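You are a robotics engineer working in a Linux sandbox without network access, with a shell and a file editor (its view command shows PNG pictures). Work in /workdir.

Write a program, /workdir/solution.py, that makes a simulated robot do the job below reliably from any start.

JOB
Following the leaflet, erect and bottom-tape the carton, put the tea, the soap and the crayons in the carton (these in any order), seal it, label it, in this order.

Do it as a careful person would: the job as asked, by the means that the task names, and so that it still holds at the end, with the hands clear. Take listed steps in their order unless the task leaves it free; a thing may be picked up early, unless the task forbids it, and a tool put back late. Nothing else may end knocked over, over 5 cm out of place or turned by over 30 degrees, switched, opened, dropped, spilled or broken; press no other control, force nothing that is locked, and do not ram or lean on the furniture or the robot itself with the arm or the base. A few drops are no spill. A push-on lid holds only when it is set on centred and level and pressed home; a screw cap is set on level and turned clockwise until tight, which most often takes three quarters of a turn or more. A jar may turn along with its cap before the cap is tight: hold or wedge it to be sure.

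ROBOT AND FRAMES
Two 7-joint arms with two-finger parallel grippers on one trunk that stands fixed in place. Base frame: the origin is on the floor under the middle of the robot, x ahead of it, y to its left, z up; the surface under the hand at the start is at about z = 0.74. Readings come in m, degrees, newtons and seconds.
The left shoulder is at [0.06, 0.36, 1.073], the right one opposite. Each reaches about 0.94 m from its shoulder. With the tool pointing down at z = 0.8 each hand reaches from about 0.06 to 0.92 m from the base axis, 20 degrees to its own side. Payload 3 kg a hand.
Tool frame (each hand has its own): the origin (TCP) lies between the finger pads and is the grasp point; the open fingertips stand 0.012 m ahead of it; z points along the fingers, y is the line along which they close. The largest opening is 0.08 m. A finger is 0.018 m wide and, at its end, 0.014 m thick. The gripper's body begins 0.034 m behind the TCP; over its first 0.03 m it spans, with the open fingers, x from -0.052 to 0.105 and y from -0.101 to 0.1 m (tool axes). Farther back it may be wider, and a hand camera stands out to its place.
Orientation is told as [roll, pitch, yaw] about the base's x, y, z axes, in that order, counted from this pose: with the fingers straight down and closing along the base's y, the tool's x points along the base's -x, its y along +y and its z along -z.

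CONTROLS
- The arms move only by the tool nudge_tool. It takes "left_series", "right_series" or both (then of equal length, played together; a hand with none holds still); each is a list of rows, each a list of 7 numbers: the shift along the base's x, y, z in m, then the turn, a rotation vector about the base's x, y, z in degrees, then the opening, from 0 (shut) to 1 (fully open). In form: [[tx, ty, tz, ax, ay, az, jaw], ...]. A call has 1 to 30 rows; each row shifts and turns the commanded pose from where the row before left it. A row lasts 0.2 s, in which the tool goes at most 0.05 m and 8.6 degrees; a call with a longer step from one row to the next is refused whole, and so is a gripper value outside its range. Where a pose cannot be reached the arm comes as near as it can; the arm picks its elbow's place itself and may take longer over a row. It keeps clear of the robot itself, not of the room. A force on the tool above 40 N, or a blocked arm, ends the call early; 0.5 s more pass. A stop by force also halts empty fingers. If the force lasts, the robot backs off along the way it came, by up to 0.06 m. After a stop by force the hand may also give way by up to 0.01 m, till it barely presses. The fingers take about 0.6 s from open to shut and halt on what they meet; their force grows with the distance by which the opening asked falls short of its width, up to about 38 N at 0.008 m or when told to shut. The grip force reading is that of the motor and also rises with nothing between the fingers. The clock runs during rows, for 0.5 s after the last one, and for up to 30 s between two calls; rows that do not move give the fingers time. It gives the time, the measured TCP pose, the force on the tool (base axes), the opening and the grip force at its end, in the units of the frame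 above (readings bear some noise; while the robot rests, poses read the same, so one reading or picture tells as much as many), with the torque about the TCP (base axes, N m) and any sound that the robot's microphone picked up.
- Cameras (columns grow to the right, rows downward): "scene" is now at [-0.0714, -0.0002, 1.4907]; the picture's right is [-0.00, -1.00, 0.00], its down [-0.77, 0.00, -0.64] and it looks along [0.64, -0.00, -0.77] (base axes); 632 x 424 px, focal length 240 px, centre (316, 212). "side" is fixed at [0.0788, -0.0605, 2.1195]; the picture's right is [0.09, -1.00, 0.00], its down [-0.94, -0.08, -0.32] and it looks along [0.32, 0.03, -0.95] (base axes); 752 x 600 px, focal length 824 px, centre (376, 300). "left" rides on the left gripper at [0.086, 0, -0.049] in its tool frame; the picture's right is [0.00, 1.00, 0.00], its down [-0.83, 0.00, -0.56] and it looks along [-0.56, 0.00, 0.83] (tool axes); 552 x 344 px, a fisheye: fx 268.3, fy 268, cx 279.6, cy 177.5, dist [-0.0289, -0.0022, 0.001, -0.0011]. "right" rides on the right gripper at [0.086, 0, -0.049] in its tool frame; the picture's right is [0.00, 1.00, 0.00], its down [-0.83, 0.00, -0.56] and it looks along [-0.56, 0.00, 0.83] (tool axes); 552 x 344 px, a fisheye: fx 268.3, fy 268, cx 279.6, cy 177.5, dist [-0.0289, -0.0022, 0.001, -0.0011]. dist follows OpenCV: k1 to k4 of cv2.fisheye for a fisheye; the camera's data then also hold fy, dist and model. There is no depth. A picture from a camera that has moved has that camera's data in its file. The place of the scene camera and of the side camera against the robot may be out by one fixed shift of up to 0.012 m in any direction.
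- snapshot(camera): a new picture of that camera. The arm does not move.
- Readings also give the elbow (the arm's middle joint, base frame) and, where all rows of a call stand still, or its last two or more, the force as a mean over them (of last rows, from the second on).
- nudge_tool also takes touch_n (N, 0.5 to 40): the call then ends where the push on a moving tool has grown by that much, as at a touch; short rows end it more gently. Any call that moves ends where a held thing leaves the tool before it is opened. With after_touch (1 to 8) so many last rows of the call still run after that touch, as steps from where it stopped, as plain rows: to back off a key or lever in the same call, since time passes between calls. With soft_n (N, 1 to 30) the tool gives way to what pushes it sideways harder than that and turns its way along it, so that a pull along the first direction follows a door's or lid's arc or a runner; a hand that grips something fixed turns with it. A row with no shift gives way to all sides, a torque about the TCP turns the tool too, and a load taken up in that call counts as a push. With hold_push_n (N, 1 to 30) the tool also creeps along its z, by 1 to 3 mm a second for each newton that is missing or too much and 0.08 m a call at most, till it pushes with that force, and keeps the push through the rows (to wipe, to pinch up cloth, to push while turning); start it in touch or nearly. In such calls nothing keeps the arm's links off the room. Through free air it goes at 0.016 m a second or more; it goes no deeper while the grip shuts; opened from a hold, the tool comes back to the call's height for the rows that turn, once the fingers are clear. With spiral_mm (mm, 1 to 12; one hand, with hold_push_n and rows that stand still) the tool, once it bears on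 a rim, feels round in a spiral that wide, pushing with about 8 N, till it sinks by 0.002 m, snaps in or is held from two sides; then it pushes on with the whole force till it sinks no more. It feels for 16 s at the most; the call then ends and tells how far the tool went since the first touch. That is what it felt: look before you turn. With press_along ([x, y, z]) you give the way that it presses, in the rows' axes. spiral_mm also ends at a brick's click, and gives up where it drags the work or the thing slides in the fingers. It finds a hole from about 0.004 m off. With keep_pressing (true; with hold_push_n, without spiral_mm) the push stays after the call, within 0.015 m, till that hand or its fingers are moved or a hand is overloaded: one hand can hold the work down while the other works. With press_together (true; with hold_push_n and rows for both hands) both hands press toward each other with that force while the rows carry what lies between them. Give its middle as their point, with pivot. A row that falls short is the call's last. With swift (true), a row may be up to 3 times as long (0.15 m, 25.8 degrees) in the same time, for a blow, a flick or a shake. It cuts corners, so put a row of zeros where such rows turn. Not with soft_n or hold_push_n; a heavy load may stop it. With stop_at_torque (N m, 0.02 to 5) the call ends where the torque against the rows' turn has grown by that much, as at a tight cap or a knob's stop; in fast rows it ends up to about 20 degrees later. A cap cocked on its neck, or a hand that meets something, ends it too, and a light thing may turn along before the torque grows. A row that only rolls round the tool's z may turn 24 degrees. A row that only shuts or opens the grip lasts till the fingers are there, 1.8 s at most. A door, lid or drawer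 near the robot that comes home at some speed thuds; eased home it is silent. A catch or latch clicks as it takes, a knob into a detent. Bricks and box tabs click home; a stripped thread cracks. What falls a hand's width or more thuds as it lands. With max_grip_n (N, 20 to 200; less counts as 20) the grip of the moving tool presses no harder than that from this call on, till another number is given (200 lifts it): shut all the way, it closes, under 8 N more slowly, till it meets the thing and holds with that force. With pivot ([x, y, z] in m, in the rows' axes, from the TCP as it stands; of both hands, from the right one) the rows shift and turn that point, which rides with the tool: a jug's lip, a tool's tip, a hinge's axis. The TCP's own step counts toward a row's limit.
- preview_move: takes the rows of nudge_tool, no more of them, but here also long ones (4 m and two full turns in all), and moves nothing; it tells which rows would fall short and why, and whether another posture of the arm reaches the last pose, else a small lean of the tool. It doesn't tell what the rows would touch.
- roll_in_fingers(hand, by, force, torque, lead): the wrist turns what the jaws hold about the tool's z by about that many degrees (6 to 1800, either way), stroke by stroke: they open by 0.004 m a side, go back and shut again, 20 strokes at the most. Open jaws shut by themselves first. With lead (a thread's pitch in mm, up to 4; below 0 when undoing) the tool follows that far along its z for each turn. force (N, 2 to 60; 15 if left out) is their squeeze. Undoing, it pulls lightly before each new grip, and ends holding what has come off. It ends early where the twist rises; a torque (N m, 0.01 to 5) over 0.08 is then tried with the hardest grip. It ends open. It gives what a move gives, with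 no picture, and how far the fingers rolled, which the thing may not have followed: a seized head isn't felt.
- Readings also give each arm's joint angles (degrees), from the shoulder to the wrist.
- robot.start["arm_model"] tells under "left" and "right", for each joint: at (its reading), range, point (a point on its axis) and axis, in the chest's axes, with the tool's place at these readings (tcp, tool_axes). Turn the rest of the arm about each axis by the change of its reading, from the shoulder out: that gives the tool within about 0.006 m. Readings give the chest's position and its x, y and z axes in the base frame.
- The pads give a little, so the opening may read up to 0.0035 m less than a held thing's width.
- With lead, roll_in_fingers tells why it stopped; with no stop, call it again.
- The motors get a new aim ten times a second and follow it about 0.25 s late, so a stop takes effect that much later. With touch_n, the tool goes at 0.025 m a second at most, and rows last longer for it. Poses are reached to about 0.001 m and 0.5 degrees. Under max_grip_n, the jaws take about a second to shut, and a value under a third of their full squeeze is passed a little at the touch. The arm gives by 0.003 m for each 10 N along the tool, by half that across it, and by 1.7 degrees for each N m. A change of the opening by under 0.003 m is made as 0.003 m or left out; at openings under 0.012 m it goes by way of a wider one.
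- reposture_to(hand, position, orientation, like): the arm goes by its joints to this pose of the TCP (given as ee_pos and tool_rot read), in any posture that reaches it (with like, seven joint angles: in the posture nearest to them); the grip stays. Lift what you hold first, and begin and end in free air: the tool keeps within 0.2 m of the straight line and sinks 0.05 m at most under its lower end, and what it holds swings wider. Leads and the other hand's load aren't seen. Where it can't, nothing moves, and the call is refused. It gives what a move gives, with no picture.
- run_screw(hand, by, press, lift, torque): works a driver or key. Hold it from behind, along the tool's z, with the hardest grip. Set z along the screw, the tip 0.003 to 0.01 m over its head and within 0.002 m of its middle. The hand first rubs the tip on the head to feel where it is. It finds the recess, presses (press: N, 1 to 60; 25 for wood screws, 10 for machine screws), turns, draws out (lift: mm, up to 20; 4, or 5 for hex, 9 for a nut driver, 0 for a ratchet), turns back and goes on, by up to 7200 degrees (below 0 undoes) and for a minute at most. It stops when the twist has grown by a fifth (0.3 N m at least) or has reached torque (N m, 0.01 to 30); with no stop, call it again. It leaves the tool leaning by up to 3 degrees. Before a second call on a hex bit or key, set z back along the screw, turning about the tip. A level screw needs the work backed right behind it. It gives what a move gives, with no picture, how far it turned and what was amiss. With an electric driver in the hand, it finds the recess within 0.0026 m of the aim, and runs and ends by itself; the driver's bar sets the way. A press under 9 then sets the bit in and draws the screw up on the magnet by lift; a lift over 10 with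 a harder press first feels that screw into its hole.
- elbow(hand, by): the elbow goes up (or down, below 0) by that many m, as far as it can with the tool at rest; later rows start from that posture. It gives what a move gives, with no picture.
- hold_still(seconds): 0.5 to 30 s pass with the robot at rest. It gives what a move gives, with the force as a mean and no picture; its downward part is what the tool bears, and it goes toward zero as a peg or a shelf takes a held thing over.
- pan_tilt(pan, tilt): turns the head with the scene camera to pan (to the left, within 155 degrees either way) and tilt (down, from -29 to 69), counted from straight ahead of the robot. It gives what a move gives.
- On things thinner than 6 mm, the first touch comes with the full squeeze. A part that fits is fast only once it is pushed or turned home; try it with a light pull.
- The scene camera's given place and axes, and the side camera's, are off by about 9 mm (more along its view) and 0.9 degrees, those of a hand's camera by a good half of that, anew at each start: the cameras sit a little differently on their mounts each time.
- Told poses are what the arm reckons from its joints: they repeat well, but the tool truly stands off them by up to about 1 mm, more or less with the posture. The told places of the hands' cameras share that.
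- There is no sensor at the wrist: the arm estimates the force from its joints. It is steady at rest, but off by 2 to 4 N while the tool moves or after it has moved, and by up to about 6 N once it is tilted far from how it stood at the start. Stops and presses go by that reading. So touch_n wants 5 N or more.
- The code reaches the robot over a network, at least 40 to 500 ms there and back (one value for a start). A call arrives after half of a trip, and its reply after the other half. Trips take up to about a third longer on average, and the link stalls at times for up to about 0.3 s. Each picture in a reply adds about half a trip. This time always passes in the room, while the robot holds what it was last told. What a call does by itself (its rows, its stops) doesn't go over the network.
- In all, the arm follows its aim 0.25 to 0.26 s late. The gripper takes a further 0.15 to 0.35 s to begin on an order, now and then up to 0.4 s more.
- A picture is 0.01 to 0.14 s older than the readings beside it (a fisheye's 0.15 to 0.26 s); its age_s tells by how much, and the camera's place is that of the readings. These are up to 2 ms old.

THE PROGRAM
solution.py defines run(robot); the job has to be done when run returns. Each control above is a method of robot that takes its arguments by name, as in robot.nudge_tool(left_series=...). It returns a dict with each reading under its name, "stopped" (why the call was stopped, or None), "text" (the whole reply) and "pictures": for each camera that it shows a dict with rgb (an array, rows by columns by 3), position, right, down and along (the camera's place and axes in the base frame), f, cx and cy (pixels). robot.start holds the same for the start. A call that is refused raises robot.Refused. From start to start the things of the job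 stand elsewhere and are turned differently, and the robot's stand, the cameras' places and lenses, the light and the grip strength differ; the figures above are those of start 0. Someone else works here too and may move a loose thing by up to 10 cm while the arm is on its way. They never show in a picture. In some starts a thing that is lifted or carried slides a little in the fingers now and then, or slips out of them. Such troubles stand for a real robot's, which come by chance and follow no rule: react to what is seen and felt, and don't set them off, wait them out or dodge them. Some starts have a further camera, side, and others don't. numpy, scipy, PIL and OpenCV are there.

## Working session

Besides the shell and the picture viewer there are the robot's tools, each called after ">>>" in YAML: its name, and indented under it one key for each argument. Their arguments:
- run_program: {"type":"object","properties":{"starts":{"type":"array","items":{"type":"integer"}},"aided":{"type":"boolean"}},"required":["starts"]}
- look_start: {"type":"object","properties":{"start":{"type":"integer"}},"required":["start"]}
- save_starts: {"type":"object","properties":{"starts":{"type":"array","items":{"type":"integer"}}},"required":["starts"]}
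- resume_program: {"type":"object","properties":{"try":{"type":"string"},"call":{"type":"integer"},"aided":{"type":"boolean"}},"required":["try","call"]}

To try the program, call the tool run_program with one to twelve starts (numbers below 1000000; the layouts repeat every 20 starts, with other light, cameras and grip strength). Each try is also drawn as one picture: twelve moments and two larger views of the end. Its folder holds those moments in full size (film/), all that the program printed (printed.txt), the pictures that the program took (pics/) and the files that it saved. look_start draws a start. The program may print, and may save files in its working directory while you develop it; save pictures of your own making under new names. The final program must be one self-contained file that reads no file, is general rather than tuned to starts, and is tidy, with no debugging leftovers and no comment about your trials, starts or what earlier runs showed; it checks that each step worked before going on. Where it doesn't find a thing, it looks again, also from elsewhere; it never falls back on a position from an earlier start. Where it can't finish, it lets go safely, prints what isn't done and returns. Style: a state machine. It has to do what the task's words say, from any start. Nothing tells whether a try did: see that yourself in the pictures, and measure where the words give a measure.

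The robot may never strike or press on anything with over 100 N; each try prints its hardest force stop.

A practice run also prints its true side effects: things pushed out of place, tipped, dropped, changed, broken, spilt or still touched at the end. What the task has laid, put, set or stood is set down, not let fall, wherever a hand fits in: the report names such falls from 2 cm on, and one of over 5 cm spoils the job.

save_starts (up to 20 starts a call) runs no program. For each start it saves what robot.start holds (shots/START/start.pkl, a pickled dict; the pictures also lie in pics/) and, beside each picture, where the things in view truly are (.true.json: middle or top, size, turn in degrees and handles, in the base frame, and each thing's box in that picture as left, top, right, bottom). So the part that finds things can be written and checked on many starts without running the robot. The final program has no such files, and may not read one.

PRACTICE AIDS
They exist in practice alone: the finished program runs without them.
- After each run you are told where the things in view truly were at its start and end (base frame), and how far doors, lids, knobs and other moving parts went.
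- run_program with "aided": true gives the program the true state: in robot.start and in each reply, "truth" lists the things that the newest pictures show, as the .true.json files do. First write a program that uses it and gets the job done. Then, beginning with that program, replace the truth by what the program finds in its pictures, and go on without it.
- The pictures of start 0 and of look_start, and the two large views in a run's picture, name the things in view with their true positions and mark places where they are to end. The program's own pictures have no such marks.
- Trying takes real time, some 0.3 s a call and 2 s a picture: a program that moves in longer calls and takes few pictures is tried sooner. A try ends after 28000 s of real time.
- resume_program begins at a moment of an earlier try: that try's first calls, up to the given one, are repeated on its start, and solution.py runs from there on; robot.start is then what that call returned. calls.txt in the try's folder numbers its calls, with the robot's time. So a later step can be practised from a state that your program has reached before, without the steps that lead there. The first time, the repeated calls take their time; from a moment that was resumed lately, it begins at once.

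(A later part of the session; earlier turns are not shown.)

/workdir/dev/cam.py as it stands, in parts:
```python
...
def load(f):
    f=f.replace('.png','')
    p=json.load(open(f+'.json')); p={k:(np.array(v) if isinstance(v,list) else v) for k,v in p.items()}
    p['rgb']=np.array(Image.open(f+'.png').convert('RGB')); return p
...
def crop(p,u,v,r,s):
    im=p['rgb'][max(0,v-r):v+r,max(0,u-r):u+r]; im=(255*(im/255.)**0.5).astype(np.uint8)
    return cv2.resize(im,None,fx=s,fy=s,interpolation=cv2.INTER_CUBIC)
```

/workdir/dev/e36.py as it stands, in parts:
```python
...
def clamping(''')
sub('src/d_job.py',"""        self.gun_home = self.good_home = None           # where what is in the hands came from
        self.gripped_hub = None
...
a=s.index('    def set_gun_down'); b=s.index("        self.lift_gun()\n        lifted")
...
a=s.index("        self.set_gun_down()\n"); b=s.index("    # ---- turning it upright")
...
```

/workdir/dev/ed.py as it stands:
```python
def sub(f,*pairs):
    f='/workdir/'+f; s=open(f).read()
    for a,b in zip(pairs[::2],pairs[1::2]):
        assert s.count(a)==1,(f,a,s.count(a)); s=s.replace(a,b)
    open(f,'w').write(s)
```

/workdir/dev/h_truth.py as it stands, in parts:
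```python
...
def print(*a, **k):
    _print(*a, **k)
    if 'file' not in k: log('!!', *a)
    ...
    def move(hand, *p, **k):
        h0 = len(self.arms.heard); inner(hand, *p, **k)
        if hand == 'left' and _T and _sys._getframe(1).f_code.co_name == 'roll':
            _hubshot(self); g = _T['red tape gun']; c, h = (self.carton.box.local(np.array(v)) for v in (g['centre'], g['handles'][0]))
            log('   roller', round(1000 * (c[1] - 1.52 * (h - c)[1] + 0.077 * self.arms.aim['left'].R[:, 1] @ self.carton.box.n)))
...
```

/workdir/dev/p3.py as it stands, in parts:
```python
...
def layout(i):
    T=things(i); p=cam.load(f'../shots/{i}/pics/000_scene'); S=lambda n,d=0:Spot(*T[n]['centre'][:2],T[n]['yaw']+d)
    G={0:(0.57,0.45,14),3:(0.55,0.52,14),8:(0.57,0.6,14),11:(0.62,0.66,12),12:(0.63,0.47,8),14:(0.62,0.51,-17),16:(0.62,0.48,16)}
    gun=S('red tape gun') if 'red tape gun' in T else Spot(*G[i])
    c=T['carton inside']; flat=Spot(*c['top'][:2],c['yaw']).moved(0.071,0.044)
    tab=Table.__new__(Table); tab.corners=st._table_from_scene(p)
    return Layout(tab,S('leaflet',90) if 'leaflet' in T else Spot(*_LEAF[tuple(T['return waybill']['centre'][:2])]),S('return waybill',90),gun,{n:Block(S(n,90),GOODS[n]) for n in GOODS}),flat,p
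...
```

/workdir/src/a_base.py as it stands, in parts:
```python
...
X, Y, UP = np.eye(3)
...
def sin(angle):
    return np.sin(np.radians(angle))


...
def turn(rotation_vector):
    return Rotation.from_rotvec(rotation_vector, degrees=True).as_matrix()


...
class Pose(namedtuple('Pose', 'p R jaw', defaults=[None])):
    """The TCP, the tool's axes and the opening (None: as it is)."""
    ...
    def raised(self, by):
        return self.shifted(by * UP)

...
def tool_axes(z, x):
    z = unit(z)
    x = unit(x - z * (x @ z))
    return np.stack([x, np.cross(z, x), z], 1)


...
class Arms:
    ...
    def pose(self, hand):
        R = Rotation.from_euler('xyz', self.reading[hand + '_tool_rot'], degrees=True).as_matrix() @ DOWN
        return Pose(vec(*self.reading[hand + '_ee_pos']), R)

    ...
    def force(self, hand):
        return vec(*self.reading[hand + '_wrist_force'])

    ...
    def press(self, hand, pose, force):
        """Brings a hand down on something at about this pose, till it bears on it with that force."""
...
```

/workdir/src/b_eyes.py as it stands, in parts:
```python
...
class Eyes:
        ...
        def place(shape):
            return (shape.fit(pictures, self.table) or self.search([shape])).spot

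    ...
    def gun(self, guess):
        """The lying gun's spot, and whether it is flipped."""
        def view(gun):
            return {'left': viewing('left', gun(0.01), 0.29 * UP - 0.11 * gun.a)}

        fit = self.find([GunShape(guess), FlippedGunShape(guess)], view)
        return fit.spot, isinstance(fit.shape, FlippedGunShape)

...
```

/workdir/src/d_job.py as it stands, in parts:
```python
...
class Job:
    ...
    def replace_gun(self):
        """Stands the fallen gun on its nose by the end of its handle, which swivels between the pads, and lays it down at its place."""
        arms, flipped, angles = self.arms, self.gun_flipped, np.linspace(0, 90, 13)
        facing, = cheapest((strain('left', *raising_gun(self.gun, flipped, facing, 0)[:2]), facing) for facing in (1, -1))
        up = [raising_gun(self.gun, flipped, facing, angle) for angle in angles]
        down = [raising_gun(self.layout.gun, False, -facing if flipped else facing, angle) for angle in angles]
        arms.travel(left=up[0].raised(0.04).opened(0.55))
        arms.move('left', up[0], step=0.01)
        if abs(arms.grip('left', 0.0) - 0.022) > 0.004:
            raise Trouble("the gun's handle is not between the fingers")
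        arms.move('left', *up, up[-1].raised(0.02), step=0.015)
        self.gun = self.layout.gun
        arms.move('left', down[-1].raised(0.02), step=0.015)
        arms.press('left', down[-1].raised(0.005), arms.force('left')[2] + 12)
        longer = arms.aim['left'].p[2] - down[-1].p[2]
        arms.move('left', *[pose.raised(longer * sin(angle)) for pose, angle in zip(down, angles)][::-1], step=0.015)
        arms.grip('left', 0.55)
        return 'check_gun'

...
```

```bash
cd /workdir; cat src/c_plan.py
```

```text
# ---------------------------------------------------------------------------- hand poses of the steps
# flat: the folded carton's middle, heading from its short panel to its long one; the bottom flaps are
# on its right. box: the standing carton's middle, heading along the seam; the front wall is on its left.

def pinning(flat, height):
    """The left fingertips on the short panel of the flat carton."""
    return touching(flat(-0.105, 0, height), leaning(flat.a, 33, True), 0.7, (-0.008, 0, 0.012))


def lifting_flap(flat, angle, radius):
    """One right pad against the edge of the long bottom flap, which has risen by angle."""
    tilt = np.interp(angle, (25, 65), (15, 25))
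    edge = flat(0.049, -0.051 - radius * cos(angle), 0.009 + radius * sin(angle))
    return touching(edge, tool_axes(flat.n * sin(tilt) - UP * cos(tilt), flat.a), 0.75, (0, 0.03, 0.005))


def opening(stand, skew):
    """The right hand holds the standing tube by its back flap; a left finger swings the short wall out to skew."""
    box = stand.moved(by=90 - skew / 2)
    wall, flap = level(box.heading + skew), UP * cos(28) - box.n * sin(28)
    corner = box(0.1) - 0.07 * wall
    pushed = corner + 0.115 * wall + 0.004 * level(box.heading + skew - 90) + 0.155 * UP
    held = corner - 0.08 * box.a - 0.002 * box.n + (RIM['bottom'] + 0.003) * UP + 0.047 * flap
    return (touching(pushed, leaning(-stand.n, 78, True), 1.0, (0, -0.04, 0.011)),
            Pose(held, tool_axes(-flap, -box.a), 0.0))


def squeezing(box, start_skew, skew, gap=0.0):
    """Shut fingertips on the tube's two sharp corners, as far apart as these are at skew."""
    line = unit(LENGTH * box.a + WIDTH * level(box.heading + start_skew))
    half = np.linalg.norm(0.2 * X + 0.14 * level(skew)) / 2 + 0.001 + gap
    facing = level(heading_of(line) + np.interp(skew, (110, 160), (0, 20)))
    return tuple(touching(box(up=0.15) + s * half * line, leaning(-s * facing, 80, True), 0.0) for s in (1, -1))


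def holding_front_flap(box, skew, flaps, end):
    fold = turn(box.a * flaps[2])
    return Pose(box(up=RIM[end]) + WIDTH / 2 * level(box.heading + skew) + 0.056 * fold @ UP, fold @ leaning(box.a, 0))


def spreading(box, rim, side, angle, lever):
    """Shut fingertips inside a long flap that leans outward by angle."""
    radius = np.interp(angle, (80, 100), (lever, 0.044))
    point = box(0, side * (0.069 + radius * sin(angle)), rim + radius * cos(angle))
    R = leaning(-side * box.n, np.interp(angle, (30, 80), (20, 0)))
    return touching(point, R, 0.0, (0.008 * np.clip((90 - angle) / 10, -1, 1), 0, 0.012))


def folding_end(box, rim, end, angle, radius, inward=-0.003):
    """Shut right fingertips on top of the edge of a short flap (end: 1 far, -1 near), folded in by angle."""
    ahead = end * (0.098 - radius * sin(angle) + 0.002 * cos(angle) - inward)
    return touching(box(ahead, 0.005, rim - 0.004 + radius * cos(angle) + CARD * sin(angle)), leaning(box.n, 0), 0.0)


def holding_ends(box, rim, depth):
    """The open right fingers on both short flaps."""
    return touching(box(0, -0.045, rim - depth), leaning(box.n, 0), 1.0)


def folding_side(box, rim, side, angle):
    """Shut fingertips outside a long flap that is folded in by angle."""
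    radius, tilt = np.interp(angle, (-30, 50), (0.066, 0.05)), np.interp(angle, (-70, -40, 0, 60), (70, 82, 70, 62))
    point = box(0, side * (0.07 - radius * sin(angle) + CARD * cos(angle)), rim + radius * cos(angle) + CARD * sin(angle))
    part = (-0.008 * np.clip((angle + tilt - 90) / 20, -1, 1), 0, 0.012)
    return touching(point, leaning(-side * box.n, tilt, True), 0.0, part)


def beside_flap(box, rim, side, angle):
    return folding_side(box, rim, side, angle).shifted(side * 0.025 * box.n)


def holding_seam(box, rim, depth):
    """The right fingers on both long flaps at the far end."""
    return touching(box(0.062, 0, rim + CARD - depth), leaning(level(box.heading + 140), 30), 0.9, (0.006, 0, 0.012))


def holding_lid(box, rim, depth):
    """The right fingers on the near right corner of the shut flaps."""
    return touching(box(-0.06, -0.045, rim + CARD - depth), leaning(box.n, 20), 0.3, (0.008, 0, 0.012))


# The roller's way as (ahead, height over the rim, the gun's dip, share of the twist). On a wall the hand is
# twisted against the handle, which turns a little between the pads and so presses the roller on like a spring.
# Raising the gun at the far wall brings the blade to the tape.
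TAPE_START = ((-0.125, 0.09, 96, 0), (-0.125, -0.049, 96, 0))
TAPE_NEAR = ((-0.108, -0.044, 96, 0), (-0.108, -0.036, 96, 0.7), (-0.108, 0.003, 96, 0.7))
TAPE_CORNER = ((-0.108, 0.007, 98, 0.1), (-0.106, 0.018, 100, 0), (-0.1, 0.027, 102, 0), (-0.092, 0.026, 103, 0))
TAPE_LAND = ((-0.091, 0.013, 103, 0), (-0.045, 0.013, 112, 0))
TAPE_TOP = ((-0.02, 0.013, 102, 0), (0.0, 0.013, 90, 0), (0.05, 0.012, 70, 0), (0.1, 0.009, 55, 0))
TAPE_FAR = ((0.107, 0.012, 50, 0), (0.119, 0.012, 40, 0), (0.122, -0.003, 32, 0), (0.114, -0.005, 32, 0),
            (0.114, -0.012, 32, -1), (0.114, -0.044, 34, -1))
TAPE_CUT = tuple((np.interp(dip, (52, 70), (0.114, 0.121)), -0.044, dip, -1) for dip in range(46, 71, 4))
TAPE_END = ((0.135, -0.04, 60, 0), (0.135, 0.08, 80, 0))


def taping(box, rim, way, slip=(0, 0), twist=10, skew=90):
    """The left hand's poses that take the gun's roller along a way. slip: how the gun has slid and pivoted between the pads."""
    poses = []
    for ahead, height, dip, share in way:
        axle = level(box.heading + np.interp(abs(ahead), (0.09, 0.105), (90, skew)))     # parallel to the wall, or the roller would skid
        nose = -cos(dip) * np.cross(axle, UP) - sin(dip) * UP
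        grip = box(ahead, 0, rim + height) - np.stack([nose, np.cross(axle, nose), axle], 1) @ ROLLER
        R = tool_axes(-axle, nose) @ turn(UP * share * twist) @ turn(Y * slip[1])
        poses.append(touching(grip, R, None, slip[0] * X))
    return poses


def gripping_gun(gun, rolled=0.0):
    """The left hand on the handle of the gun, which lies on the table or is rolled up on the rim of its roll."""
    rim, roll = gun(0.046, 0.061), turn(-rolled * gun.a)
    return Pose(rim + roll @ (gun(*GUN_GRIP) - rim), roll @ tool_axes(-UP, gun.a))


def raising_gun(gun, flipped, facing, angle):
    """The left hand on the end of the gun's handle, raised by angle about the gun's nose. facing: 1 if the camera is toward the nose."""
    point = gun(0.156, 0.018 if flipped else -0.016) + turn(angle * gun.n) @ (0.028 * UP - 0.292 * gun.a)
    return Pose(point, tool_axes(-UP, facing * gun.a))


def clamping(box, side, turned, gap, lift=0.0):
    """Open fingertips gap off a long wall of the carton, which is turned by 0 to 180 from bottom up to upright."""
    slant = np.interp(turned, (0, 180), (35, -25))
    low = 0.105 if turned < 90 else RIM['bottom'] + CARD - 0.105
    height = 0.18 * sin(turned) + low * abs(cos(turned)) ** 1.5 + lift
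    point = box(0, side * ((WIDTH + CARD) / 2 + gap + 0.008 * abs(sin(slant))), height)
    return touching(point, turn(box.n * turned) @ leaning(-side * box.n, 90 - slant), 1.0)


def pushing(box, rim, side, gap):
    """Open fingertips gap off a long wall of the carton."""
    return touching(box(0, side * ((WIDTH + CARD) / 2 + gap), rim - 0.028), leaning(-side * box.n, 50), 1.0, (-0.008, 0, 0.012))


# The hand does not fit into the carton. So a low thing that goes on its floor is taken at one end and
# aslant, and hangs down to the floor when the hand stands upright; the crayons go on the soap.
Style = namedtuple('Style', 'off_centre tilt over_top')
MOVING = Style(0, 0, -0.004), Style(0.015, 25, -0.004)
PACKING = {'tea': Style(0.014, 0, 0.003), 'soap': Style(0.037, 23, 0.005), 'crayons': Style(0.006, 0, 0.002)}
BERTHS = {'tea': (-0.04, 180), 'soap': (0.018, 0), 'crayons': (0.035, 0)}       # the hand's place along the carton, and its yaw


def packing_style(name, size):
    return PACKING[name] if size == GOODS[name] else Style(0.006 if name == 'tea' else 0, 0, 0.002)


def gripping_good(spot, size, style):
    return Pose(spot(-style.off_centre, 0, size[2] + style.over_top), leaning(spot.a, style.tilt), (size[1] + 0.016) / 0.08)


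def holding_label(label, ahead, height, jaw=None):
    """The right hand from behind and left of the label, which slopes down and ahead from between its fingers."""
    return Pose(label(ahead, 0.004, height), tool_axes(unit(label.a - UP) - label.n, -label.n), jaw)


def label_place(box):
    return box.moved(0, WIDTH / 4 - 0.001, 180)


def laying_label(label, lid, laid):
    """The right hand's pose when that much of the label's length lies on the lid."""
    free = (LABEL[0] - 0.008 - laid) * cos(45)
    return holding_label(label, LABEL[0] / 2 - laid - free, lid + free)


def pressing_label(label, ahead, left, height):
    return touching(label(ahead, left, height), leaning(label.n, 45), 0.0, (0.008, 0, 0.012))


# ---------------------------------------------------------------------------- room and reach

class Block:
    """The room that a thing takes; its near face may lean back by slope."""

    def __init__(self, spot, size, slope=0.0):
        self.spot, self.size, self.slope = spot, size, slope

    def gap(self, balls):
        """How far the nearest of some balls (x, y, z, radius) keeps off."""
        a, n, z = np.moveaxis(self.spot.local(balls[..., :3]), -1, 0)
        length, width, height = self.size
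        front = (self.slope * z - a - length / 2) / np.hypot(1, self.slope)
        out = np.stack([np.maximum(front, a - length / 2), abs(n) - width / 2, z - height])
        return (np.linalg.norm(np.maximum(out, 0), axis=0) + np.minimum(out.max(0), 0) - balls[..., 3]).min(-1)


def gun_blocks(gun):
    return [Block(gun.moved(-0.08, -0.016), (0.14, 0.024, 0.042)), Block(gun.moved(0.046, 0.008), (0.105, 0.11, 0.058)),
            Block(gun.moved(0.125, -0.04), (0.06, 0.05, 0.058))]


def carton_blocks(box):
    """The upright carton, its long flaps spread."""
    return [Block(box, (0.21, 0.15, 0.175)), Block(box, (0.2, 0.28, 0.135))]


GUN_BALLS = ((-0.108, 0, 0, 0.016), (*HUB[:2], 0, 0.053), (0.168, 0.037, 0, 0.027))


def hand_balls(pose, load=()):
    """The hand as balls (x, y, z, radius)."""
    half = 0.04 * (pose.jaw or 0)
    balls = [(0, y, z, r) for y in np.linspace(-0.08, 0.08, 7) for z, r in ((-0.056, 0.023), (-0.087, 0.026), (-0.135, 0.022))]
    balls += [(-0.032, 0, -0.063, 0.027), (0.09, 0, -0.068, 0.022), (0, 0, -0.15, 0.046), (0, 0, -0.235, 0.05)]
    balls += [(0, s * (half + y), z, r) for s in (1, -1) for y, z, r in ((0.007, 0.004, 0.008), (0.016, -0.022, 0.011))]
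    balls = np.array(balls + list(load))
    return np.c_[pose.p + balls[:, :3] @ pose.R.T, balls[:, 3]]


def sheet(spot, length, width, height=0.0, spacing=0.06):
    """Points (balls without size) all over a level rectangle."""
    points = product(*(np.linspace(-side / 2, side / 2, int(side / spacing) + 2) for side in (length, width)))
    return np.array([(*spot(a, n, height), 0) for a, n in points])


def spread_over(places, balls):
    """A copy of the balls for each of the places."""
    return np.c_[places, np.zeros(len(places))][:, None] + balls


def cheapest(choices):
    """Of tuples that begin with a cost, the rest of the cheapest."""
    return min(choices, key=lambda choice: choice[0])[1:]


def cramped(gap):
    return np.maximum(1 - gap / 0.04, 0) ** 4


def awkward(p, R):
    """What it costs, counted as lost room, for the right hand to come down to a pose."""
    return 0.008 * np.maximum(strain('right', p, R), strain('right', p + 0.28 * UP, R)) ** 4


class Layout:
    """What stands where on the table, and the choice of places to work in."""

    def __init__(self, table, leaflet, label, gun, goods):
        self.table, self.gun, self.label, self.goods = table, gun, label, goods
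        self.leaflet = Block(leaflet, LEAFLET, LEAFLET_SLOPE)
        self.work = self.stand = self.swept = self.open_carton = None

    def fixed_blocks(self):
        return [self.leaflet, Block(self.label.moved(0.026), FEEDER), Block(self.label, (*LABEL, FEEDER[2]))]

    def blocks(self, without=None):
        return (self.fixed_blocks() + gun_blocks(self.gun) + (carton_blocks(self.open_carton) if self.open_carton else [])
                + [good for name, good in self.goods.items() if name != without])

    def gap(self, balls, without=None):
        return np.min([block.gap(balls) for block in self.blocks(without)], 0)

    def places(self):
        places = np.array([(x, y, 0) for x in np.arange(0.34, 0.66, 0.01) for y in np.arange(-0.06, 0.35, 0.01)])
        if self.table.margin(places).max() < 0.1:
            raise Trouble('there is no place to work on the table')
        return places[self.table.margin(places) > 0.09]

    def place_costs(self, places, empty_handed, with_gun, card, footprint):
        """How cramped some steps, given about the base's axis, are at each place; and the room that they sweep."""
        low = np.vstack([card] + [hand_balls(pose) for _, pose in empty_handed])
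        swept = np.vstack([low] + [hand_balls(pose, GUN_BALLS if hand == 'left' else ()) for hand, pose in with_gun])
        gaps = [block.gap(spread_over(places, swept)) for block in self.fixed_blocks()]
        gaps += [block.gap(spread_over(places, low)) for block in gun_blocks(self.gun)]
        gaps.append(Block(Spot(*SHOULDER['left'][:2], 0), (0.24, 0.24, 0.42)).gap(spread_over(places, swept)))
        gaps.append(self.table.margin(spread_over(places, footprint)).min(1) + 0.01)
        strains = [strain(hand, places + pose.p, pose.R) ** 4 for hand, pose in empty_handed + with_gun]
        return sum(map(cramped, gaps)) + sum(strains), swept

    def work_costs(self, places, heading):
        box = Spot(0, 0, heading)
        poses = [(h, clamping(box, s, turned, 0.02)) for h, s in SIDE.items() for turned in (0, 30, 90, 150, 180)]
        poses += [(h, beside_flap(box, rim, s, angle)) for h, s in SIDE.items() for rim, angle in zip(RIM.values(), (-55, -80))]
        poses.append(('right', folding_end(box, RIM['bottom'], 1, 0, FLAP)))
        with_gun = [('left', pose) for rim in RIM.values() for pose in taping(box, rim, TAPE_START + TAPE_FAR[2::3] + TAPE_CUT[-1:] + TAPE_END[:1])]
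        with_gun.append(('right', holding_seam(box, RIM['top'], 0)))
        corners = [clamping(box, side, turned, -0.012).p + turn(box.n * turned) @ (end * LENGTH / 2 * box.a + up * UP)
                   for turned, side, end, up in product(range(0, 181, 15), (1, -1), (1, -1), (-0.105, 0.07))]
        card = np.vstack([sheet(box, 0.21, 0.27, 0.09), np.c_[corners, np.zeros(len(corners))]])
        return self.place_costs(places, poses, with_gun, card, sheet(box, LENGTH, WIDTH))

    def stand_costs(self, places, flat):
        stand = Spot(0, 0, 0)
        lying, tube = stand.moved(by=-90), stand.moved(by=72)
        pairs = [(pinning(lying, 0.01), lifting_flap(lying, 0, 0.08)), opening(stand, 0), opening(stand, 90),
                 squeezing(tube, 36, 36, 0.03), squeezing(tube, 36, 130)]
        card = np.vstack([sheet(Spot(0, 0, flat.heading).toward(lying, share), *FLAT) for share in np.linspace(0, 1, 13)])
        return self.place_costs(places, [item for pair in pairs for item in zip(HANDS, pair)], [], card, sheet(stand, 0.24, 0.1))

    def choose_places(self, flat):
        """Where to open the carton (stand) and where to do the rest (work): with most room and reach, and leaving room for the goods."""
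        places = self.places()
        distance = np.linalg.norm((places - flat.origin)[:, :2], axis=1)
        headings = np.arange(-25, 6, 5)
        work_costs, work_swept = zip(*[self.work_costs(places, heading) for heading in headings])
        work_costs = np.array(work_costs) + 2 * distance ** 2 + 0.002 * abs(headings)[:, None]
        stand_costs, stand_swept = self.stand_costs(places, flat)
        for _ in range(8):
            turned, work = np.unravel_index(work_costs.argmin(), work_costs.shape)
            work = places[work]
            stand = places[np.argmin(stand_costs + 0.2 * distance + 0.4 * np.linalg.norm(places - work, axis=1))]
            self.work, self.stand = Spot(*work[:2], headings[turned]), Spot(*stand[:2], 0)
            slide = [sheet(flat.toward(Spot(*stand[:2], flat.heading), share), *FLAT) for share in (0, 0.5)]
            slide += [sheet(self.stand.moved(by=50).toward(self.work, share), 0.24, 0.18) for share in (0, 0.5, 1)]
            self.swept = np.vstack([work_swept[turned] + (*work, 0), stand_swept + (*stand, 0)] + slide)
            if self.room_for_goods():
                return
            work_costs[:, places[:, 1] < work[1] + 0.03] += 3
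            stand_costs[places[:, 1] < stand[1] + 0.03] += 1

    def labelling_place(self, box):
        """Where the sealed carton leaves room at the feeder and both hands reach its lid."""
        places, spot, lid = self.places(), Spot(0, 0, box.heading), RIM['top'] + CARD
        label = label_place(spot)
        poses = [('right', laying_label(label, lid, 0.02)), ('left', pressing_label(label, 0.04, -0.012, lid))]
        costs, _ = self.place_costs(places, poses, [], *[sheet(spot, LENGTH, WIDTH)] * 2)
        at_feeder = np.vstack([hand_balls(holding_label(self.label, ahead, FEEDER[2])) for ahead in (-0.08, -0.04)])
        costs += cramped(Block(spot, (LENGTH, WIDTH, lid)).gap(spread_over(-places, at_feeder)))
        x, y, _ = places[np.argmin(costs + 0.5 * np.linalg.norm((places - box.origin)[:, :2], axis=1))]
        return Spot(x, y, box.heading)

    def room_for_goods(self):
        trial = copy(self)
        trial.goods = dict(self.goods)
        for name in self.in_the_way():
            spot, room = trial.free_place(name)
            trial.goods[name] = Block(spot, self.goods[name].size)
            if room < 0.012:
                return False
        return True

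    def in_the_way(self):
        return [name for name, good in self.goods.items() if good.gap(self.swept) < 0.02]

    def best_grip(self, name, styles, spot=None):
        """Of some ways to grip a good, from either end, the first with room for the hand: its pose, the good's spot and that room."""
        choices = []
        for rank, (style, by) in enumerate(product(styles, (0, 180))):
            turned = (spot or self.goods[name].spot).moved(by=by)
            pose = gripping_good(turned, self.goods[name].size, style)
            room = self.gap(np.vstack([hand_balls(pose), hand_balls(pose.raised(0.1))]), name)
            room = min(room, 0.008) - awkward(pose.p, pose.R)
            choices.append((1e-4 * (rank // 2) + 5e-6 * abs(wrap(turned.heading - 50)) - room, pose, turned, room))
        return cheapest(choices)

    def free_place(self, name):
        """A spot for a good, out of the way of the work and with room to take it up again; and that room."""
        good = self.goods[name]
        places = np.array([(x, y, 0) for x in np.arange(0.25, 0.85, 0.01) for y in np.arange(-0.6, 0.4, 0.01)])
        low = self.swept[self.swept[:, 2] - self.swept[:, 3] < TABLE + good.size[2] + 0.025]
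        work_gap = (np.linalg.norm(places[:, None, :2] - low[:, :2], axis=2) - low[:, 3]).min(1) - 0.055
        choices = []
        for heading in range(-30, 121, 30):
            spot = Spot(0, 0, heading)
            body = spread_over(places, sheet(spot, *good.size[:2]))
            poses = [gripping_good(spot, good.size, style) for style in (MOVING[0], packing_style(name, good.size))]
            hands = spread_over(places, np.vstack([*map(hand_balls, poses)]))
            room = np.min([work_gap - 0.02, self.gap(body, name), self.table.margin(body).min(1) - 0.01, self.gap(hands, name) + 0.01,
                           *[block.gap(hands) + 0.01 for block in carton_blocks(self.work)]], 0)
            cost = (-np.minimum(room, 0.03) + 3 * sum(awkward(places + pose.p, pose.R) for pose in poses)
                    + 0.01 * np.linalg.norm((places - good.spot.origin)[:, :2], axis=1))
            choices.append((cost.min(), Spot(*places[cost.argmin(), :2], heading), room[cost.argmin()]))
        return cheapest(choices)

    def best_drag(self, name):
        """Shut fingertips on top of a good, and the shift that slides it to where it can be gripped."""
        good, shifts = self.goods[name], []
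        for distance, heading in product((0.02, 0.04, 0.06), range(0, 360, 30)):
            shift = distance * level(heading)
            spot = Spot(*(good.spot.origin + shift)[:2], good.spot.heading)
            body = np.vstack([sheet(good.spot.toward(spot, share), *good.size[:2], spacing=0.015) for share in (0.5, 1)])
            room = min(self.best_grip(name, MOVING, spot)[2], self.gap(body, name) + 0.005, self.table.margin(spot.origin) - 0.025)
            shifts.append((0.01 * distance - room, shift))
        poses = [touching(good.spot(up=good.size[2]), leaning(level(yaw), 0), 0.0) for yaw in range(-60, 151, 15)]
        return max(poses, key=lambda pose: self.gap(hand_balls(pose), name) - awkward(pose.p, pose.R)), *cheapest(shifts)
```

```bash
cd /workdir; cat src/b_eyes.py; cat dev/x23.py; cat B; cat L; cat S; ls runs 2>/dev/null | tail -3; ls | head -30
```

```text
# ---------------------------------------------------------------------------- seeing

def viewing(hand, target, offset):
    """The pose that looks at a target from about this offset, but not from too near the shoulder."""
    x, y, _ = target + offset - SHOULDER[hand]
    eye = target + offset + max(np.sqrt(max(0.33 ** 2 - y ** 2, 0)) - x, 0) * X
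    return looking(eye, target, unit((target - eye + 0.12 * (target - SHOULDER[hand])) * (1, 1, 0) + max(eye[0] - target[0], 0) * X))


def overview(x, apart, z, aim, roll):
    return {h: looking(vec(x, 0.09 + side * apart, z), vec(aim, 0.09 + side * 0.19, TABLE), level(-side * roll))
            for h, side in SIDE.items()}


class Eyes:
    """Finds and checks things with the hand cameras."""

    OVERVIEWS = (overview(0.42, 0.39, 1.12, 0.62, 45), overview(0.3, 0.26, 1.08, 0.7, 0),
                 overview(0.45, 0.34, 1.15, 0.62, -50), overview(0.58, 0.29, 1.22, 0.6, 0))

    def __init__(self, robot, arms):
        self.robot, self.arms = robot, arms
        self.mounts = self.colours = self.table = self.pictures = None

    def snapshots(self, poses):
        away = {h: pose for h, pose in poses.items() if np.linalg.norm(self.arms.aim[h].p - pose.p) > 0.02}
        if away:
            self.arms.travel(exact=False, **away)
        self.arms.wait(0.5)                             # a picture is older than the pose told with it
        return [(h, self.robot.snapshot(camera=h)['pictures'][h]) for h in poses]

    def develop(self, snapshots):
        self.pictures = [Picture(told, self.mounts[h], self.colours[h]) for h, told in snapshots]
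        return self.pictures

    def look(self, **poses):
        return self.develop(self.snapshots(poses))

    def glance(self, hand):
        return self.look(**{hand: self.arms.aim[hand]})

    # ---- finding

    def survey(self):
        """Calibrates the cameras and finds everything: the layout, and the flat carton's spot."""
        snapshots = [snapshot for poses in self.OVERVIEWS for snapshot in self.snapshots(poses)]
        self.mounts = fit_mounts(snapshots)
        self.colours = {h: table_colour([told for hand, told in snapshots if hand == h]) for h in HANDS}
        pictures = self.develop(snapshots)
        self.table = Table(pictures)

        def place(shape):
            return (shape.fit(pictures, self.table) or self.search([shape])).spot

        goods = {name: Block(place(GoodShape(name, size)), size) for name, size in GOODS.items()}
        return Layout(self.table, place(LeafletShape()), place(FeederShape()), place(GunShape()), goods), place(FlatShape())

    def search(self, shapes):
        """Looks the whole table over from other places."""
        for poses in (Arms.PARK, *self.OVERVIEWS):
            pictures = self.look(**{h: poses[h] for h in HANDS if not self.arms.holds(h)})
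            if fit := best_fit(shapes, pictures, self.table):
                return fit
        raise Trouble(f'the {shapes[0].name} is not to be seen')

    def find(self, shapes, view):
        """Measures a thing that has one of these shapes. view gives the poses that see a spot well."""
        for _ in range(3):
            fit = best_fit(shapes, self.look(**view(shapes[0].guess)), self.table)
            if fit and fit.spot.near(shapes[0].guess, 0.04, 180):
                return fit
            fit = fit or self.search(shapes)
            for shape in shapes:
                shape.guess = fit.spot
        raise Trouble(f'the {shapes[0].name} cannot be measured')

    def flat(self, guess):
        def view(flat):
            return {h: viewing(h, flat() + 0.03 * X, vec(-0.17, side * 0.2, 0.33)) for h, side in SIDE.items()}

        return self.find([FlatShape(guess)], view).spot

    def carton(self, *guesses):
        """The carton, which is about like one of some guesses: a Carton if it stands, a Spot if it lies flat."""
        def view(box):
            middle = box(up=RIM[guesses[0].end] - 0.04)
            return {h: viewing(h, middle + vec(0.02, -side * 0.03, 0), vec(-0.17, side * 0.25, 0.29))
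                    for h, side in SIDE.items() if not self.arms.holds(h)}

        fit = self.find([CartonShape(guess) if isinstance(guess, Carton) else FlatShape(guess) for guess in guesses], view)
        return Carton(fit.spot, fit.rest[0], tuple(fit.rest[1:]), fit.shape.end) if len(fit.rest) else fit.spot

    def good(self, name, guess):
        def view(spot):
            return {'right': viewing('right', spot(), 0.3 * UP - 0.13 * unit((spot() - SHOULDER['right']) * (1, 1, 0)))}

        sizes = [size for size in permutations(GOODS[name]) if size[0] > size[1]]           # it may lie on any side
        fit = self.find([GoodShape(name, size, guess.spot) for size in sizes], view)
        return Block(fit.spot, fit.shape.size)

    def gun(self, guess):
        """The lying gun's spot, and whether it is flipped."""
        def view(gun):
            return {'left': viewing('left', gun(0.01), 0.29 * UP - 0.11 * gun.a)}

        fit = self.find([GunShape(guess), FlippedGunShape(guess)], view)
        return fit.spot, isinstance(fit.shape, FlippedGunShape)

    def label(self, guess):
        def view(label):
            return {'right': looking(label(-0.09, -0.03, 0.29), label(-0.01, 0, FEEDER[2]), label.a)}

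        return self.find([FeederShape(guess)], view).spot

    def hub(self):
        hub = fit_hub(*self.glance('left'), self.arms.pose('left'))
        if hub is None:
            raise Trouble("the gun's hub is not to be seen in the hand")
        return hub

    def gun_slip(self, gripped_hub):
        """How far the gun has slid along its handle since it was gripped, and by what angle it has pivoted."""
        moved = self.hub() - gripped_hub
        pivot = moved[2] / HUB[0]
        return vec(moved[0] + pivot * HUB[2], np.degrees(pivot))

    # ---- checking

    def share(self, colour, points):
        """How many of some points have a colour in one of the latest pictures."""
        return np.max([p.at(p.tinted(colour), points) for p in self.pictures], 0).mean()

    def good_in_place(self, name, good):
        fit = GoodShape(name, good.size, good.spot).fit(self.glance('right'))
        return fit and fit.spot.near(good.spot, 0.008, 6)

    def gun_in_place(self, gun):
        self.glance('left')
        return self.share('red', gun.world(grid(np.linspace(-0.13, -0.06, 15), (-0.02, -0.014), 0.04))) > 0.8

    def flat_in_place(self, flat):
        self.glance('right')
        around = grid(np.linspace(-0.2, 0.2, 21), np.linspace(-0.15, 0.15, 16), 0.011)
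        return self.share('card', flat.world(around[(abs(around[..., :2]) > vec(*FLAT) / 2 + 0.02).any(-1)])) < 0.15

    def holds(self, box, name):
        """Whether the latest pictures show a good through the open top of the carton."""
        top = box.world(grid(np.arange(-0.09, 0.09, 0.002), np.arange(-0.06, 0.06, 0.002), RIM['top']))
        return max(cv2.erode(p.at(p.tinted(name), top), np.ones((4, 4))).mean() for p in self.pictures) > 0.018

    def taped(self, box, rim):
        """Whether the tape on the seam goes on down the far wall."""
        self.look(right=looking(box(0.2, -0.08, 0.37), box(0.22, -0.04), -level(60)))
        tab, beside = (self.share('tape', box.world(list(product([0.104], (-n, n), rim - np.linspace(0.01, 0.035, 8)))))
                       for n in (0.008, 0.045))
        return tab - beside > 0.2

    def labelled(self, label, height):
        return self.share('paper', label.world(grid(np.linspace(-0.04, 0.04, 17), np.linspace(-0.02, 0.02, 9), height))) > 0.4
_rg = raising_gun
def _survey(self):
    global raising_gun
    home = self.layout.gun
    for spot, flip in ((Spot(0.5, 0.46, 61), True), (Spot(0.5, 0.5, -45), False), (Spot(0.55, 0.48, 170), True)):
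        self.gun, _ = self.eyes.gun(home); self.layout.gun = spot; self.gun_flipped = flip
        if flip: raising_gun = lambda g, f, *a: _rg(g, not f, *a)
        self.replace_gun(); raising_gun = _rg; self.layout.gun = home
        for _ in range(3):
            if self.check_gun() == 'inspect': break
            self.replace_gun()
Job.survey = _survey
#!/usr/bin/env python3
"""B [truth] [stop=a,b] [resume=RUN@CALL] [extra=file] | B final"""
import sys, glob, pickle
a = dict((x.split('=') + [''])[:2] for x in sys.argv[1:])
s = '\n\n\n'.join(open(f).read().strip('\n') for f in sorted(glob.glob('/workdir/src/*.py'))) + '\n'
if 'final' not in a:
    res = None
    if 'resume' in a:
        r, c = a['resume'].split('@'); st = pickle.load(open(glob.glob(f'/workdir/runs/{int(r.split("_")[0]):03d}_start{(r+"_*").split("_")[1]}/states.pkl')[0], 'rb'))[int(c)]
        if 'state' in a: st[0]['state'] = a['state']
        res = (int(c), pickle.dumps(st))
    s += f"\nTRUTH = {'truth' in a}; STOP = {a.get('stop', '').split(',')}; RESUME = {res!r}\n"
    s += open('/workdir/dev/h_log.py').read() + open('/workdir/dev/h_truth.py').read()
    if 'extra' in a: s += open(a['extra']).read()
open('/workdir/solution.py', 'w').write(s); compile(s, 'solution.py', 'exec')
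#!/bin/bash
# L [run-glob] [from-call] : log without joint angles (Q=1 keeps them)
d=$(ls -d /workdir/runs/${1:-*}* | sort -V | tail -1); echo $d
awk -v f=${2:-0} -v t=${3:-9999} '/^[0-9]+ /{n=$1} n>=f && n<=t' $d/log.txt | grep -v '^  File\|^    \|^Trace' | sed -E "s/ nudge//; $( [ -z "$Q" ] && echo 's/ q[-0-9,]+//g')" | cut -c1-190
#!/bin/bash
# S run : states, troubles and vision errors per start
for d in /workdir/runs/$1*; do echo "# $(basename $d) $(tail -1 $d/log.txt): $(grep '^==' $d/log.txt | grep -v 'inspect\|check_\|survey' | awk '{n=split($2,a,"_"); printf "%s ", substr(a[1],1,n>1?1:3) substr(a[2],1,3)}')"; awk '/^[0-9]+ /{n=$1} /ERR|FAILED|^!!|REFUSED xx/{print "  " n, $0} /share (taped|labelled|gun_in|flat_in)/{s=s" "substr($2,1,1) sprintf("%d",$4*100)} /share holds/&&$4>0.003{s=s" "substr($3,1,2) sprintf("%d",$4*100)} END{print "  " s}' $d/log.txt | cut -c1-170; done
080_start63
081_start63
082_start63
B
L
M
S
T
dev
pics
runs
shots
solution.py
src
start0
```

```bash
cd /workdir; bash L 082 434 | head -70; ls runs/082_start63 runs/082_start63/film
```

```text
/workdir/runs/082_start63
435 snapshots+3 repos t829 L F0,1,1 w79.8 R F0,0,0 w79.8 
436 snapshots+3 t831 L F-1,1,0 w79.8 
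437 snapshots+4 hold_ t832 L F-1,1,0 w79.8 R F0,1,0 w79.8 
   see gun  533 509 10 False err -0.9 1.8 0.4 (0.86, 0.68, 9157, True) (0.89, 0.78, 6338, True)
439 replace_gun+6 t834 L F-1,1,0 w79.8 
440 replace_gun+6 repos t836 L F-1,0,-1 w79.8 R F2,0,0 w79.8 
441 replace_gun+6 t838 L F-1,1,0 w43.7 
442 replace_gun+7 t839 L F1,1,0 w43.7 
443 replace_gun+8 t841 L F1,0,0 w22.1 
444 replace_gun+10 t847 L F-1,1,-4 w21.8 
445 replace_gun+10 t850 L F1,0,-5 w21.8 
446 replace_gun+12 t854 L F0,1,-5 w21.8 
447 replace_gun+13 t855 L F0,2,-4 w21.8 
448 replace_gun+13 t856 L F0,2,-5 w21.8 
449 replace_gun+13 t857 L F-1,1,-5 w21.8 
450 replace_gun+13 t858 L F-1,2,-5 w21.8 
451 replace_gun+13 t859 L F0,1,-4 w21.8 
452 replace_gun+13 t860 L F1,2,-5 w21.8 
453 replace_gun+13 t861 L F1,1,-5 w21.8 
454 replace_gun+13 t862 L F0,1,-3 w21.8 
!! survey: there is nothing under the left hand
== recover @454
!! stopped at recover
real 30 cpu 2
runs/082_start63:
calls.txt
film
film.png
log.txt
pics
printed.txt
rec.pkl
solution.py
states.pkl

runs/082_start63/film:
00_825s.png
01_825s.png
02_825s.png
03_825s.png
04_825s.png
05_825s.png
06_862s.png
07_862s.png
08_862s.png
09_862s.png
10_862s.png
11_862s.png
```

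```bash
cd /workdir; python3 -c "
from PIL import Image
im=Image.open('runs/082_start63/film.png'); print(im.size)
w,h=im.size
im.crop((0,int(h*0.55),w,h)).save('/tmp/a.png')"
```

```text
(1280, 1000)
```

View /tmp/a.png

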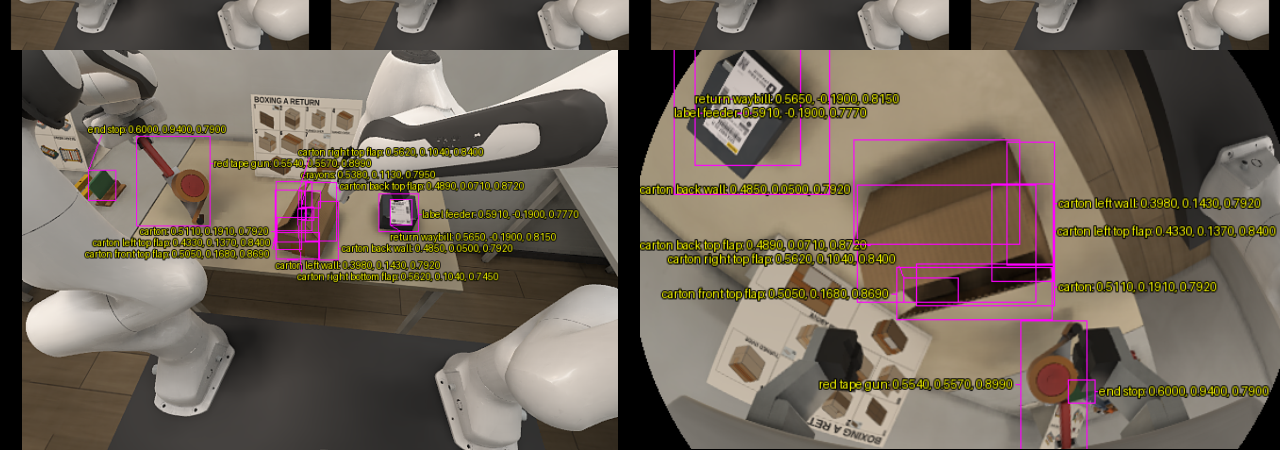

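```bash
cd /workdir; python3 -c "
from PIL import Image
im=Image.open('runs/082_start63/film/11_862s.png'); print(im.size)
w,h=im.size
im.crop((0,int(h*0.05),int(w*0.5),int(h*0.55))).resize((w,h),Image.LANCZOS).save('/tmp/a.png')"; tail -22 runs/082_start63/calls.txt | cut -c1-200; ls runs/082_start63/pics | tail -5; grep -n "class GunShape" -A32 src/a_shapes.py
```

```text
(640, 400)
433 821.7 s snapshot
434 828.6 s reposture_to
435 829.4 s reposture_to
436 830.6 s nudge_tool
437 831.7 s hold_still
438 831.8 s snapshot
439 834.2 s nudge_tool
440 835.8 s reposture_to
441 837.8 s nudge_tool
442 839.4 s nudge_tool
443 840.6 s nudge_tool
444 847.2 s nudge_tool
445 849.6 s nudge_tool
446 853.8 s nudge_tool
447 854.6 s nudge_tool
448 855.8 s nudge_tool
449 856.8 s nudge_tool
450 857.8 s nudge_tool
451 858.8 s nudge_tool
452 859.9 s nudge_tool
453 860.9 s nudge_tool
454 861.9 s nudge_tool
489_left.json
489_left.png
143:class GunShape(Shape):
144-    """The red parts of the lying gun: its handle and the middle of its hub."""
145-
146-    name, headings, patch, patch_size, overhang = 'tape gun', range(0, 360, 5), (0.046, 0.008, 0.056), 0.03, 0.08
147-    own_faces = np.vstack([cuboid((0.133, 0.021, 0.023), (-0.086, -0.0175, 0.0175)), [face(patch - 0.024 * X, 0.048 * Y, 0.048 * X)]])
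148-
149-    def mask(self, picture):
150-        return 2 * picture.tinted('red') - 1
151-
152-
153-class FlippedGunShape(GunShape):
154-    """The gun lying on its other side, where its frame hides most of the hub."""
155-
156-    patch = (-0.095, 0.018, 0.038)
157-    own_faces = np.vstack([cuboid((0.112, 0.021, 0.023), (-0.096, 0.018, 0.015)), [face(vec(0.016, -0.031, 0.052), 0.014 * Y, 0.04 * X)]])
158-
159-
160-def fit_hub(picture, hand):
161-    """The middle of the held gun's red hub, which fills the hand's picture, in the tool's axes; None if it is not there."""
162-    bright = picture.colour[..., 2] - np.median(picture.colour[..., 2])
163-    pixels = np.argwhere((picture.lit & (bright < 0.8))[::5, ::5])[:, ::-1] * 5
164-    eye, rays = LENS + picture.shift @ hand.R, picture.rays(pixels) @ hand.R
165-    dark_rim = ramp(closed(bright, 31) - bright, 0.3, 0.5)
166-    red = sample(ramp(picture.colour[..., 0] - picture.colour[..., 1], 0.2, 0.3) * (1 - dark_rim), pixels)
167-
168-    def misses(hub):
169-        normal = vec(HUB[2] - hub[2], 0, HUB[0])        # the gun pivots about the grip
170-        on_hub = eye - hub + rays * ((hub - eye) @ normal / np.maximum(rays @ normal, 1e-6))[:, None]
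171-        return ramp(np.linalg.norm(on_hub, axis=1) - HUB_RADIUS, 0.001, -0.001) - red
172-
173-    fit = least_squares(misses, HUB, x_scale=0.001)
174-    return fit.x if abs(fit.fun).sum() < 0.5 * red.sum() else None
175-
```

View /tmp/a.png

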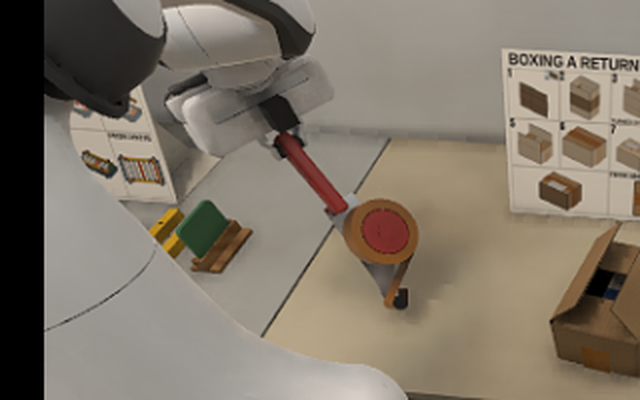

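```bash
cd /workdir; python3 - <<'E'
import sys; sys.path.insert(0,'dev')
from ed import sub
sub('src/c_plan.py', """    point = gun(0.156, 0.018 if flipped else -0.016) + turn(angle * gun.n) @ (0.028 * UP - 0.292 * gun.a)
    return Pose(point, tool_axes(-UP, facing * gun.a))""",
"""    point = gun(0.156, 0.018 if flipped else -0.016) + turn(angle * gun.n) @ (0.028 * UP - 0.292 * gun.a)
    return Pose(point, turn(-0.45 * angle * gun.n) @ tool_axes(-UP, facing * gun.a))     # the lean makes up for the pads' friction""")
sub('src/d_job.py', """        arms.move('left', *up, up[-1].raised(0.02), step=0.015)
        self.gun = self.layout.gun
        arms.move('left', down[-1].raised(0.02), step=0.015)
        arms.press('left', down[-1].raised(0.005), arms.force('left')[2] + 12)
        longer = arms.aim['left'].p[2] - down[-1].p[2]
        arms.move('left', *[pose.raised(longer * sin(angle)) for pose, angle in zip(down, angles)][::-1], step=0.015)
""", """        arms.move('left', *up, up[-1].raised(0.02), step=0.015, exact=False)
        self.gun = self.layout.gun
        arms.move('left', down[-1].raised(0.02), *down[::-1], step=0.015, exact=False)
""",
"""Stands the fallen gun on its nose by the end of its handle, which swivels between the pads, and lays it down at its place.""",
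"""Hangs the fallen gun from the end of its handle, which swivels between the pads, and lays it down at its place, right side up.""")
E
./B resume=73_63@434 state=survey stop=recover extra=dev/x23.py; python3 - <<'E'
import pickle
r=pickle.load(open('/workdir/runs/082_start63/rec.pkl','rb')); print(type(r), len(r))
E
cat dev/h_log.py
```

```text
<class 'list'> 2


# ==== dev harness: log + record
import sys as _sys, pickle as _pickle, traceback as _tb, time as _time
_LOG = open('log.txt', 'w'); _T = {}; _N = [0]; _REC = []
def log(*a): print(*a, file=_LOG, flush=True)
def _where():
    f = _sys._getframe(2)
    while f and not f.f_code.co_qualname.startswith(('Job', 'Eyes')): f = f.f_back
    return f'{f.f_code.co_name}+{f.f_lineno - f.f_code.co_firstlineno}' if f else ''
_call = Arms.call
def _logged(self, control, **k):
    _N[0] += 1
    err = None
    try: _call(self, control, **k)
    except Trouble as e: err = e
    except Exception as e: log(_N[0], _where(), control, 'REFUSED', e); raise
    r = self.reading; f = lambda h: ','.join(str(int(round(v))) for v in r[h + '_wrist_force'])
    hs = [h for h in HANDS if h + '_series' in k] or HANDS
    log(_N[0], _where(), control[:5], f"t{r['time_s']:.0f}", *[f"{h[0].upper()} F{f(h)} w{r[h + '_width'] * 1000:.1f} q" + ','.join(str(int(v)) for v in r[h + '_joint angles']) for h in hs],
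        *[l[:150] for l in r['text'].splitlines() if l.startswith('heard') or 'out of reach' in l], r['stopped'] or '')
    if err: raise err
Arms.call = _logged
class _Spy:
    def __init__(s, robot): s.r = robot
    def __getattr__(s, n): return getattr(s.r, n)
    def snapshot(s, camera):
        _N[0] += 1; r = s.r.snapshot(camera=camera); r['pictures'][camera].update(call=_N[0], camera=camera)
        for t in _things(r): _T[t['name']] = dict(t, call=_N[0])
        return r
def _things(r):
    t = r.get('truth') or []
    return t['things'] if isinstance(t, dict) else t
def _plain(v):
    if isinstance(v, Spot): return ('Spot', v.x, v.y, v.heading)
    if isinstance(v, Carton): return ('Carton', *map(_plain, v))
    if isinstance(v, Layout): return ('Layout', {k: _plain(x) for k, x in vars(v).items()})
    if isinstance(v, Block): return ('Block', _plain(v.spot), v.size, v.slope)
    if isinstance(v, Table): return ('Table', v.corners)
    if isinstance(v, Pose): return ('Pose', *v)
    if type(v) is dict: return {k: _plain(x) for k, x in v.items()}
    if type(v) in (list, tuple): return type(v)(map(_plain, v))
    return v
def _rich(v):
    if type(v) is tuple and v and isinstance(v[0], str) and v[0] in ('Spot', 'Carton', 'Block', 'Pose'): return globals()[v[0]](*map(_rich, v[1:]))
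    if type(v) is tuple and v and isinstance(v[0], str) and v[0] == 'Layout':
        L = Layout.__new__(Layout); vars(L).update(_rich(v[1])); return L
    if type(v) is tuple and v and isinstance(v[0], str) and v[0] == 'Table':
        L = Table.__new__(Table); L.corners = v[1]; return L
    if type(v) is dict: return {k: _rich(x) for k, x in v.items()}
    if type(v) in (list, tuple): return type(v)(map(_rich, v))
    return v
_STATES = {}
def _enter(job, name):
    log(f'== {name} @{_N[0]}')
    _STATES[_N[0]] = ({k: _plain(v) for k, v in vars(job).items() if k not in ('arms', 'eyes')} | {'state': name}, _plain(job.arms.aim),
                      {k: _plain(v) for k, v in vars(job.eyes).items() if k not in ('arms', 'robot', 'pictures')})
    _STATES[_N[0]] = _pickle.loads(_pickle.dumps(_STATES[_N[0]]))
    _pickle.dump(_STATES, open('states.pkl', 'wb'))
def _wrap_state(name):
    inner = getattr(Job, name)
    def outer(self, *a, **k):
        if self.state == name and not a: 
            _enter(self, name)
            if name in STOP and _N[0] > _N0[0]: raise SystemExit
        return inner(self, *a, **k)
    setattr(Job, name, outer)
_N0 = [0]
def run(robot):
    for n, v in list(vars(Job).items()):
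        if callable(v) and not n.startswith('_') and n != 'run': _wrap_state(n)
    for t in _things(robot.start): _T[t['name']] = dict(t, call=0)
    job = Job(_Spy(robot)); t0 = _time.time()
    if RESUME:
        _N[0] = _N0[0] = RESUME[0]; j, aim, e = _rich(_pickle.loads(RESUME[1])); vars(job).update(j); vars(job.eyes).update(e); job.arms.aim = aim
    try: job.run()
    except SystemExit: print('stopped at', job.state)
    except Exception: log(_tb.format_exc()); print(_N[0], job.state, _tb.format_exc().splitlines()[-1][:200])
    log('real', round(_time.time() - t0), 'cpu', round(_time.process_time()))
```

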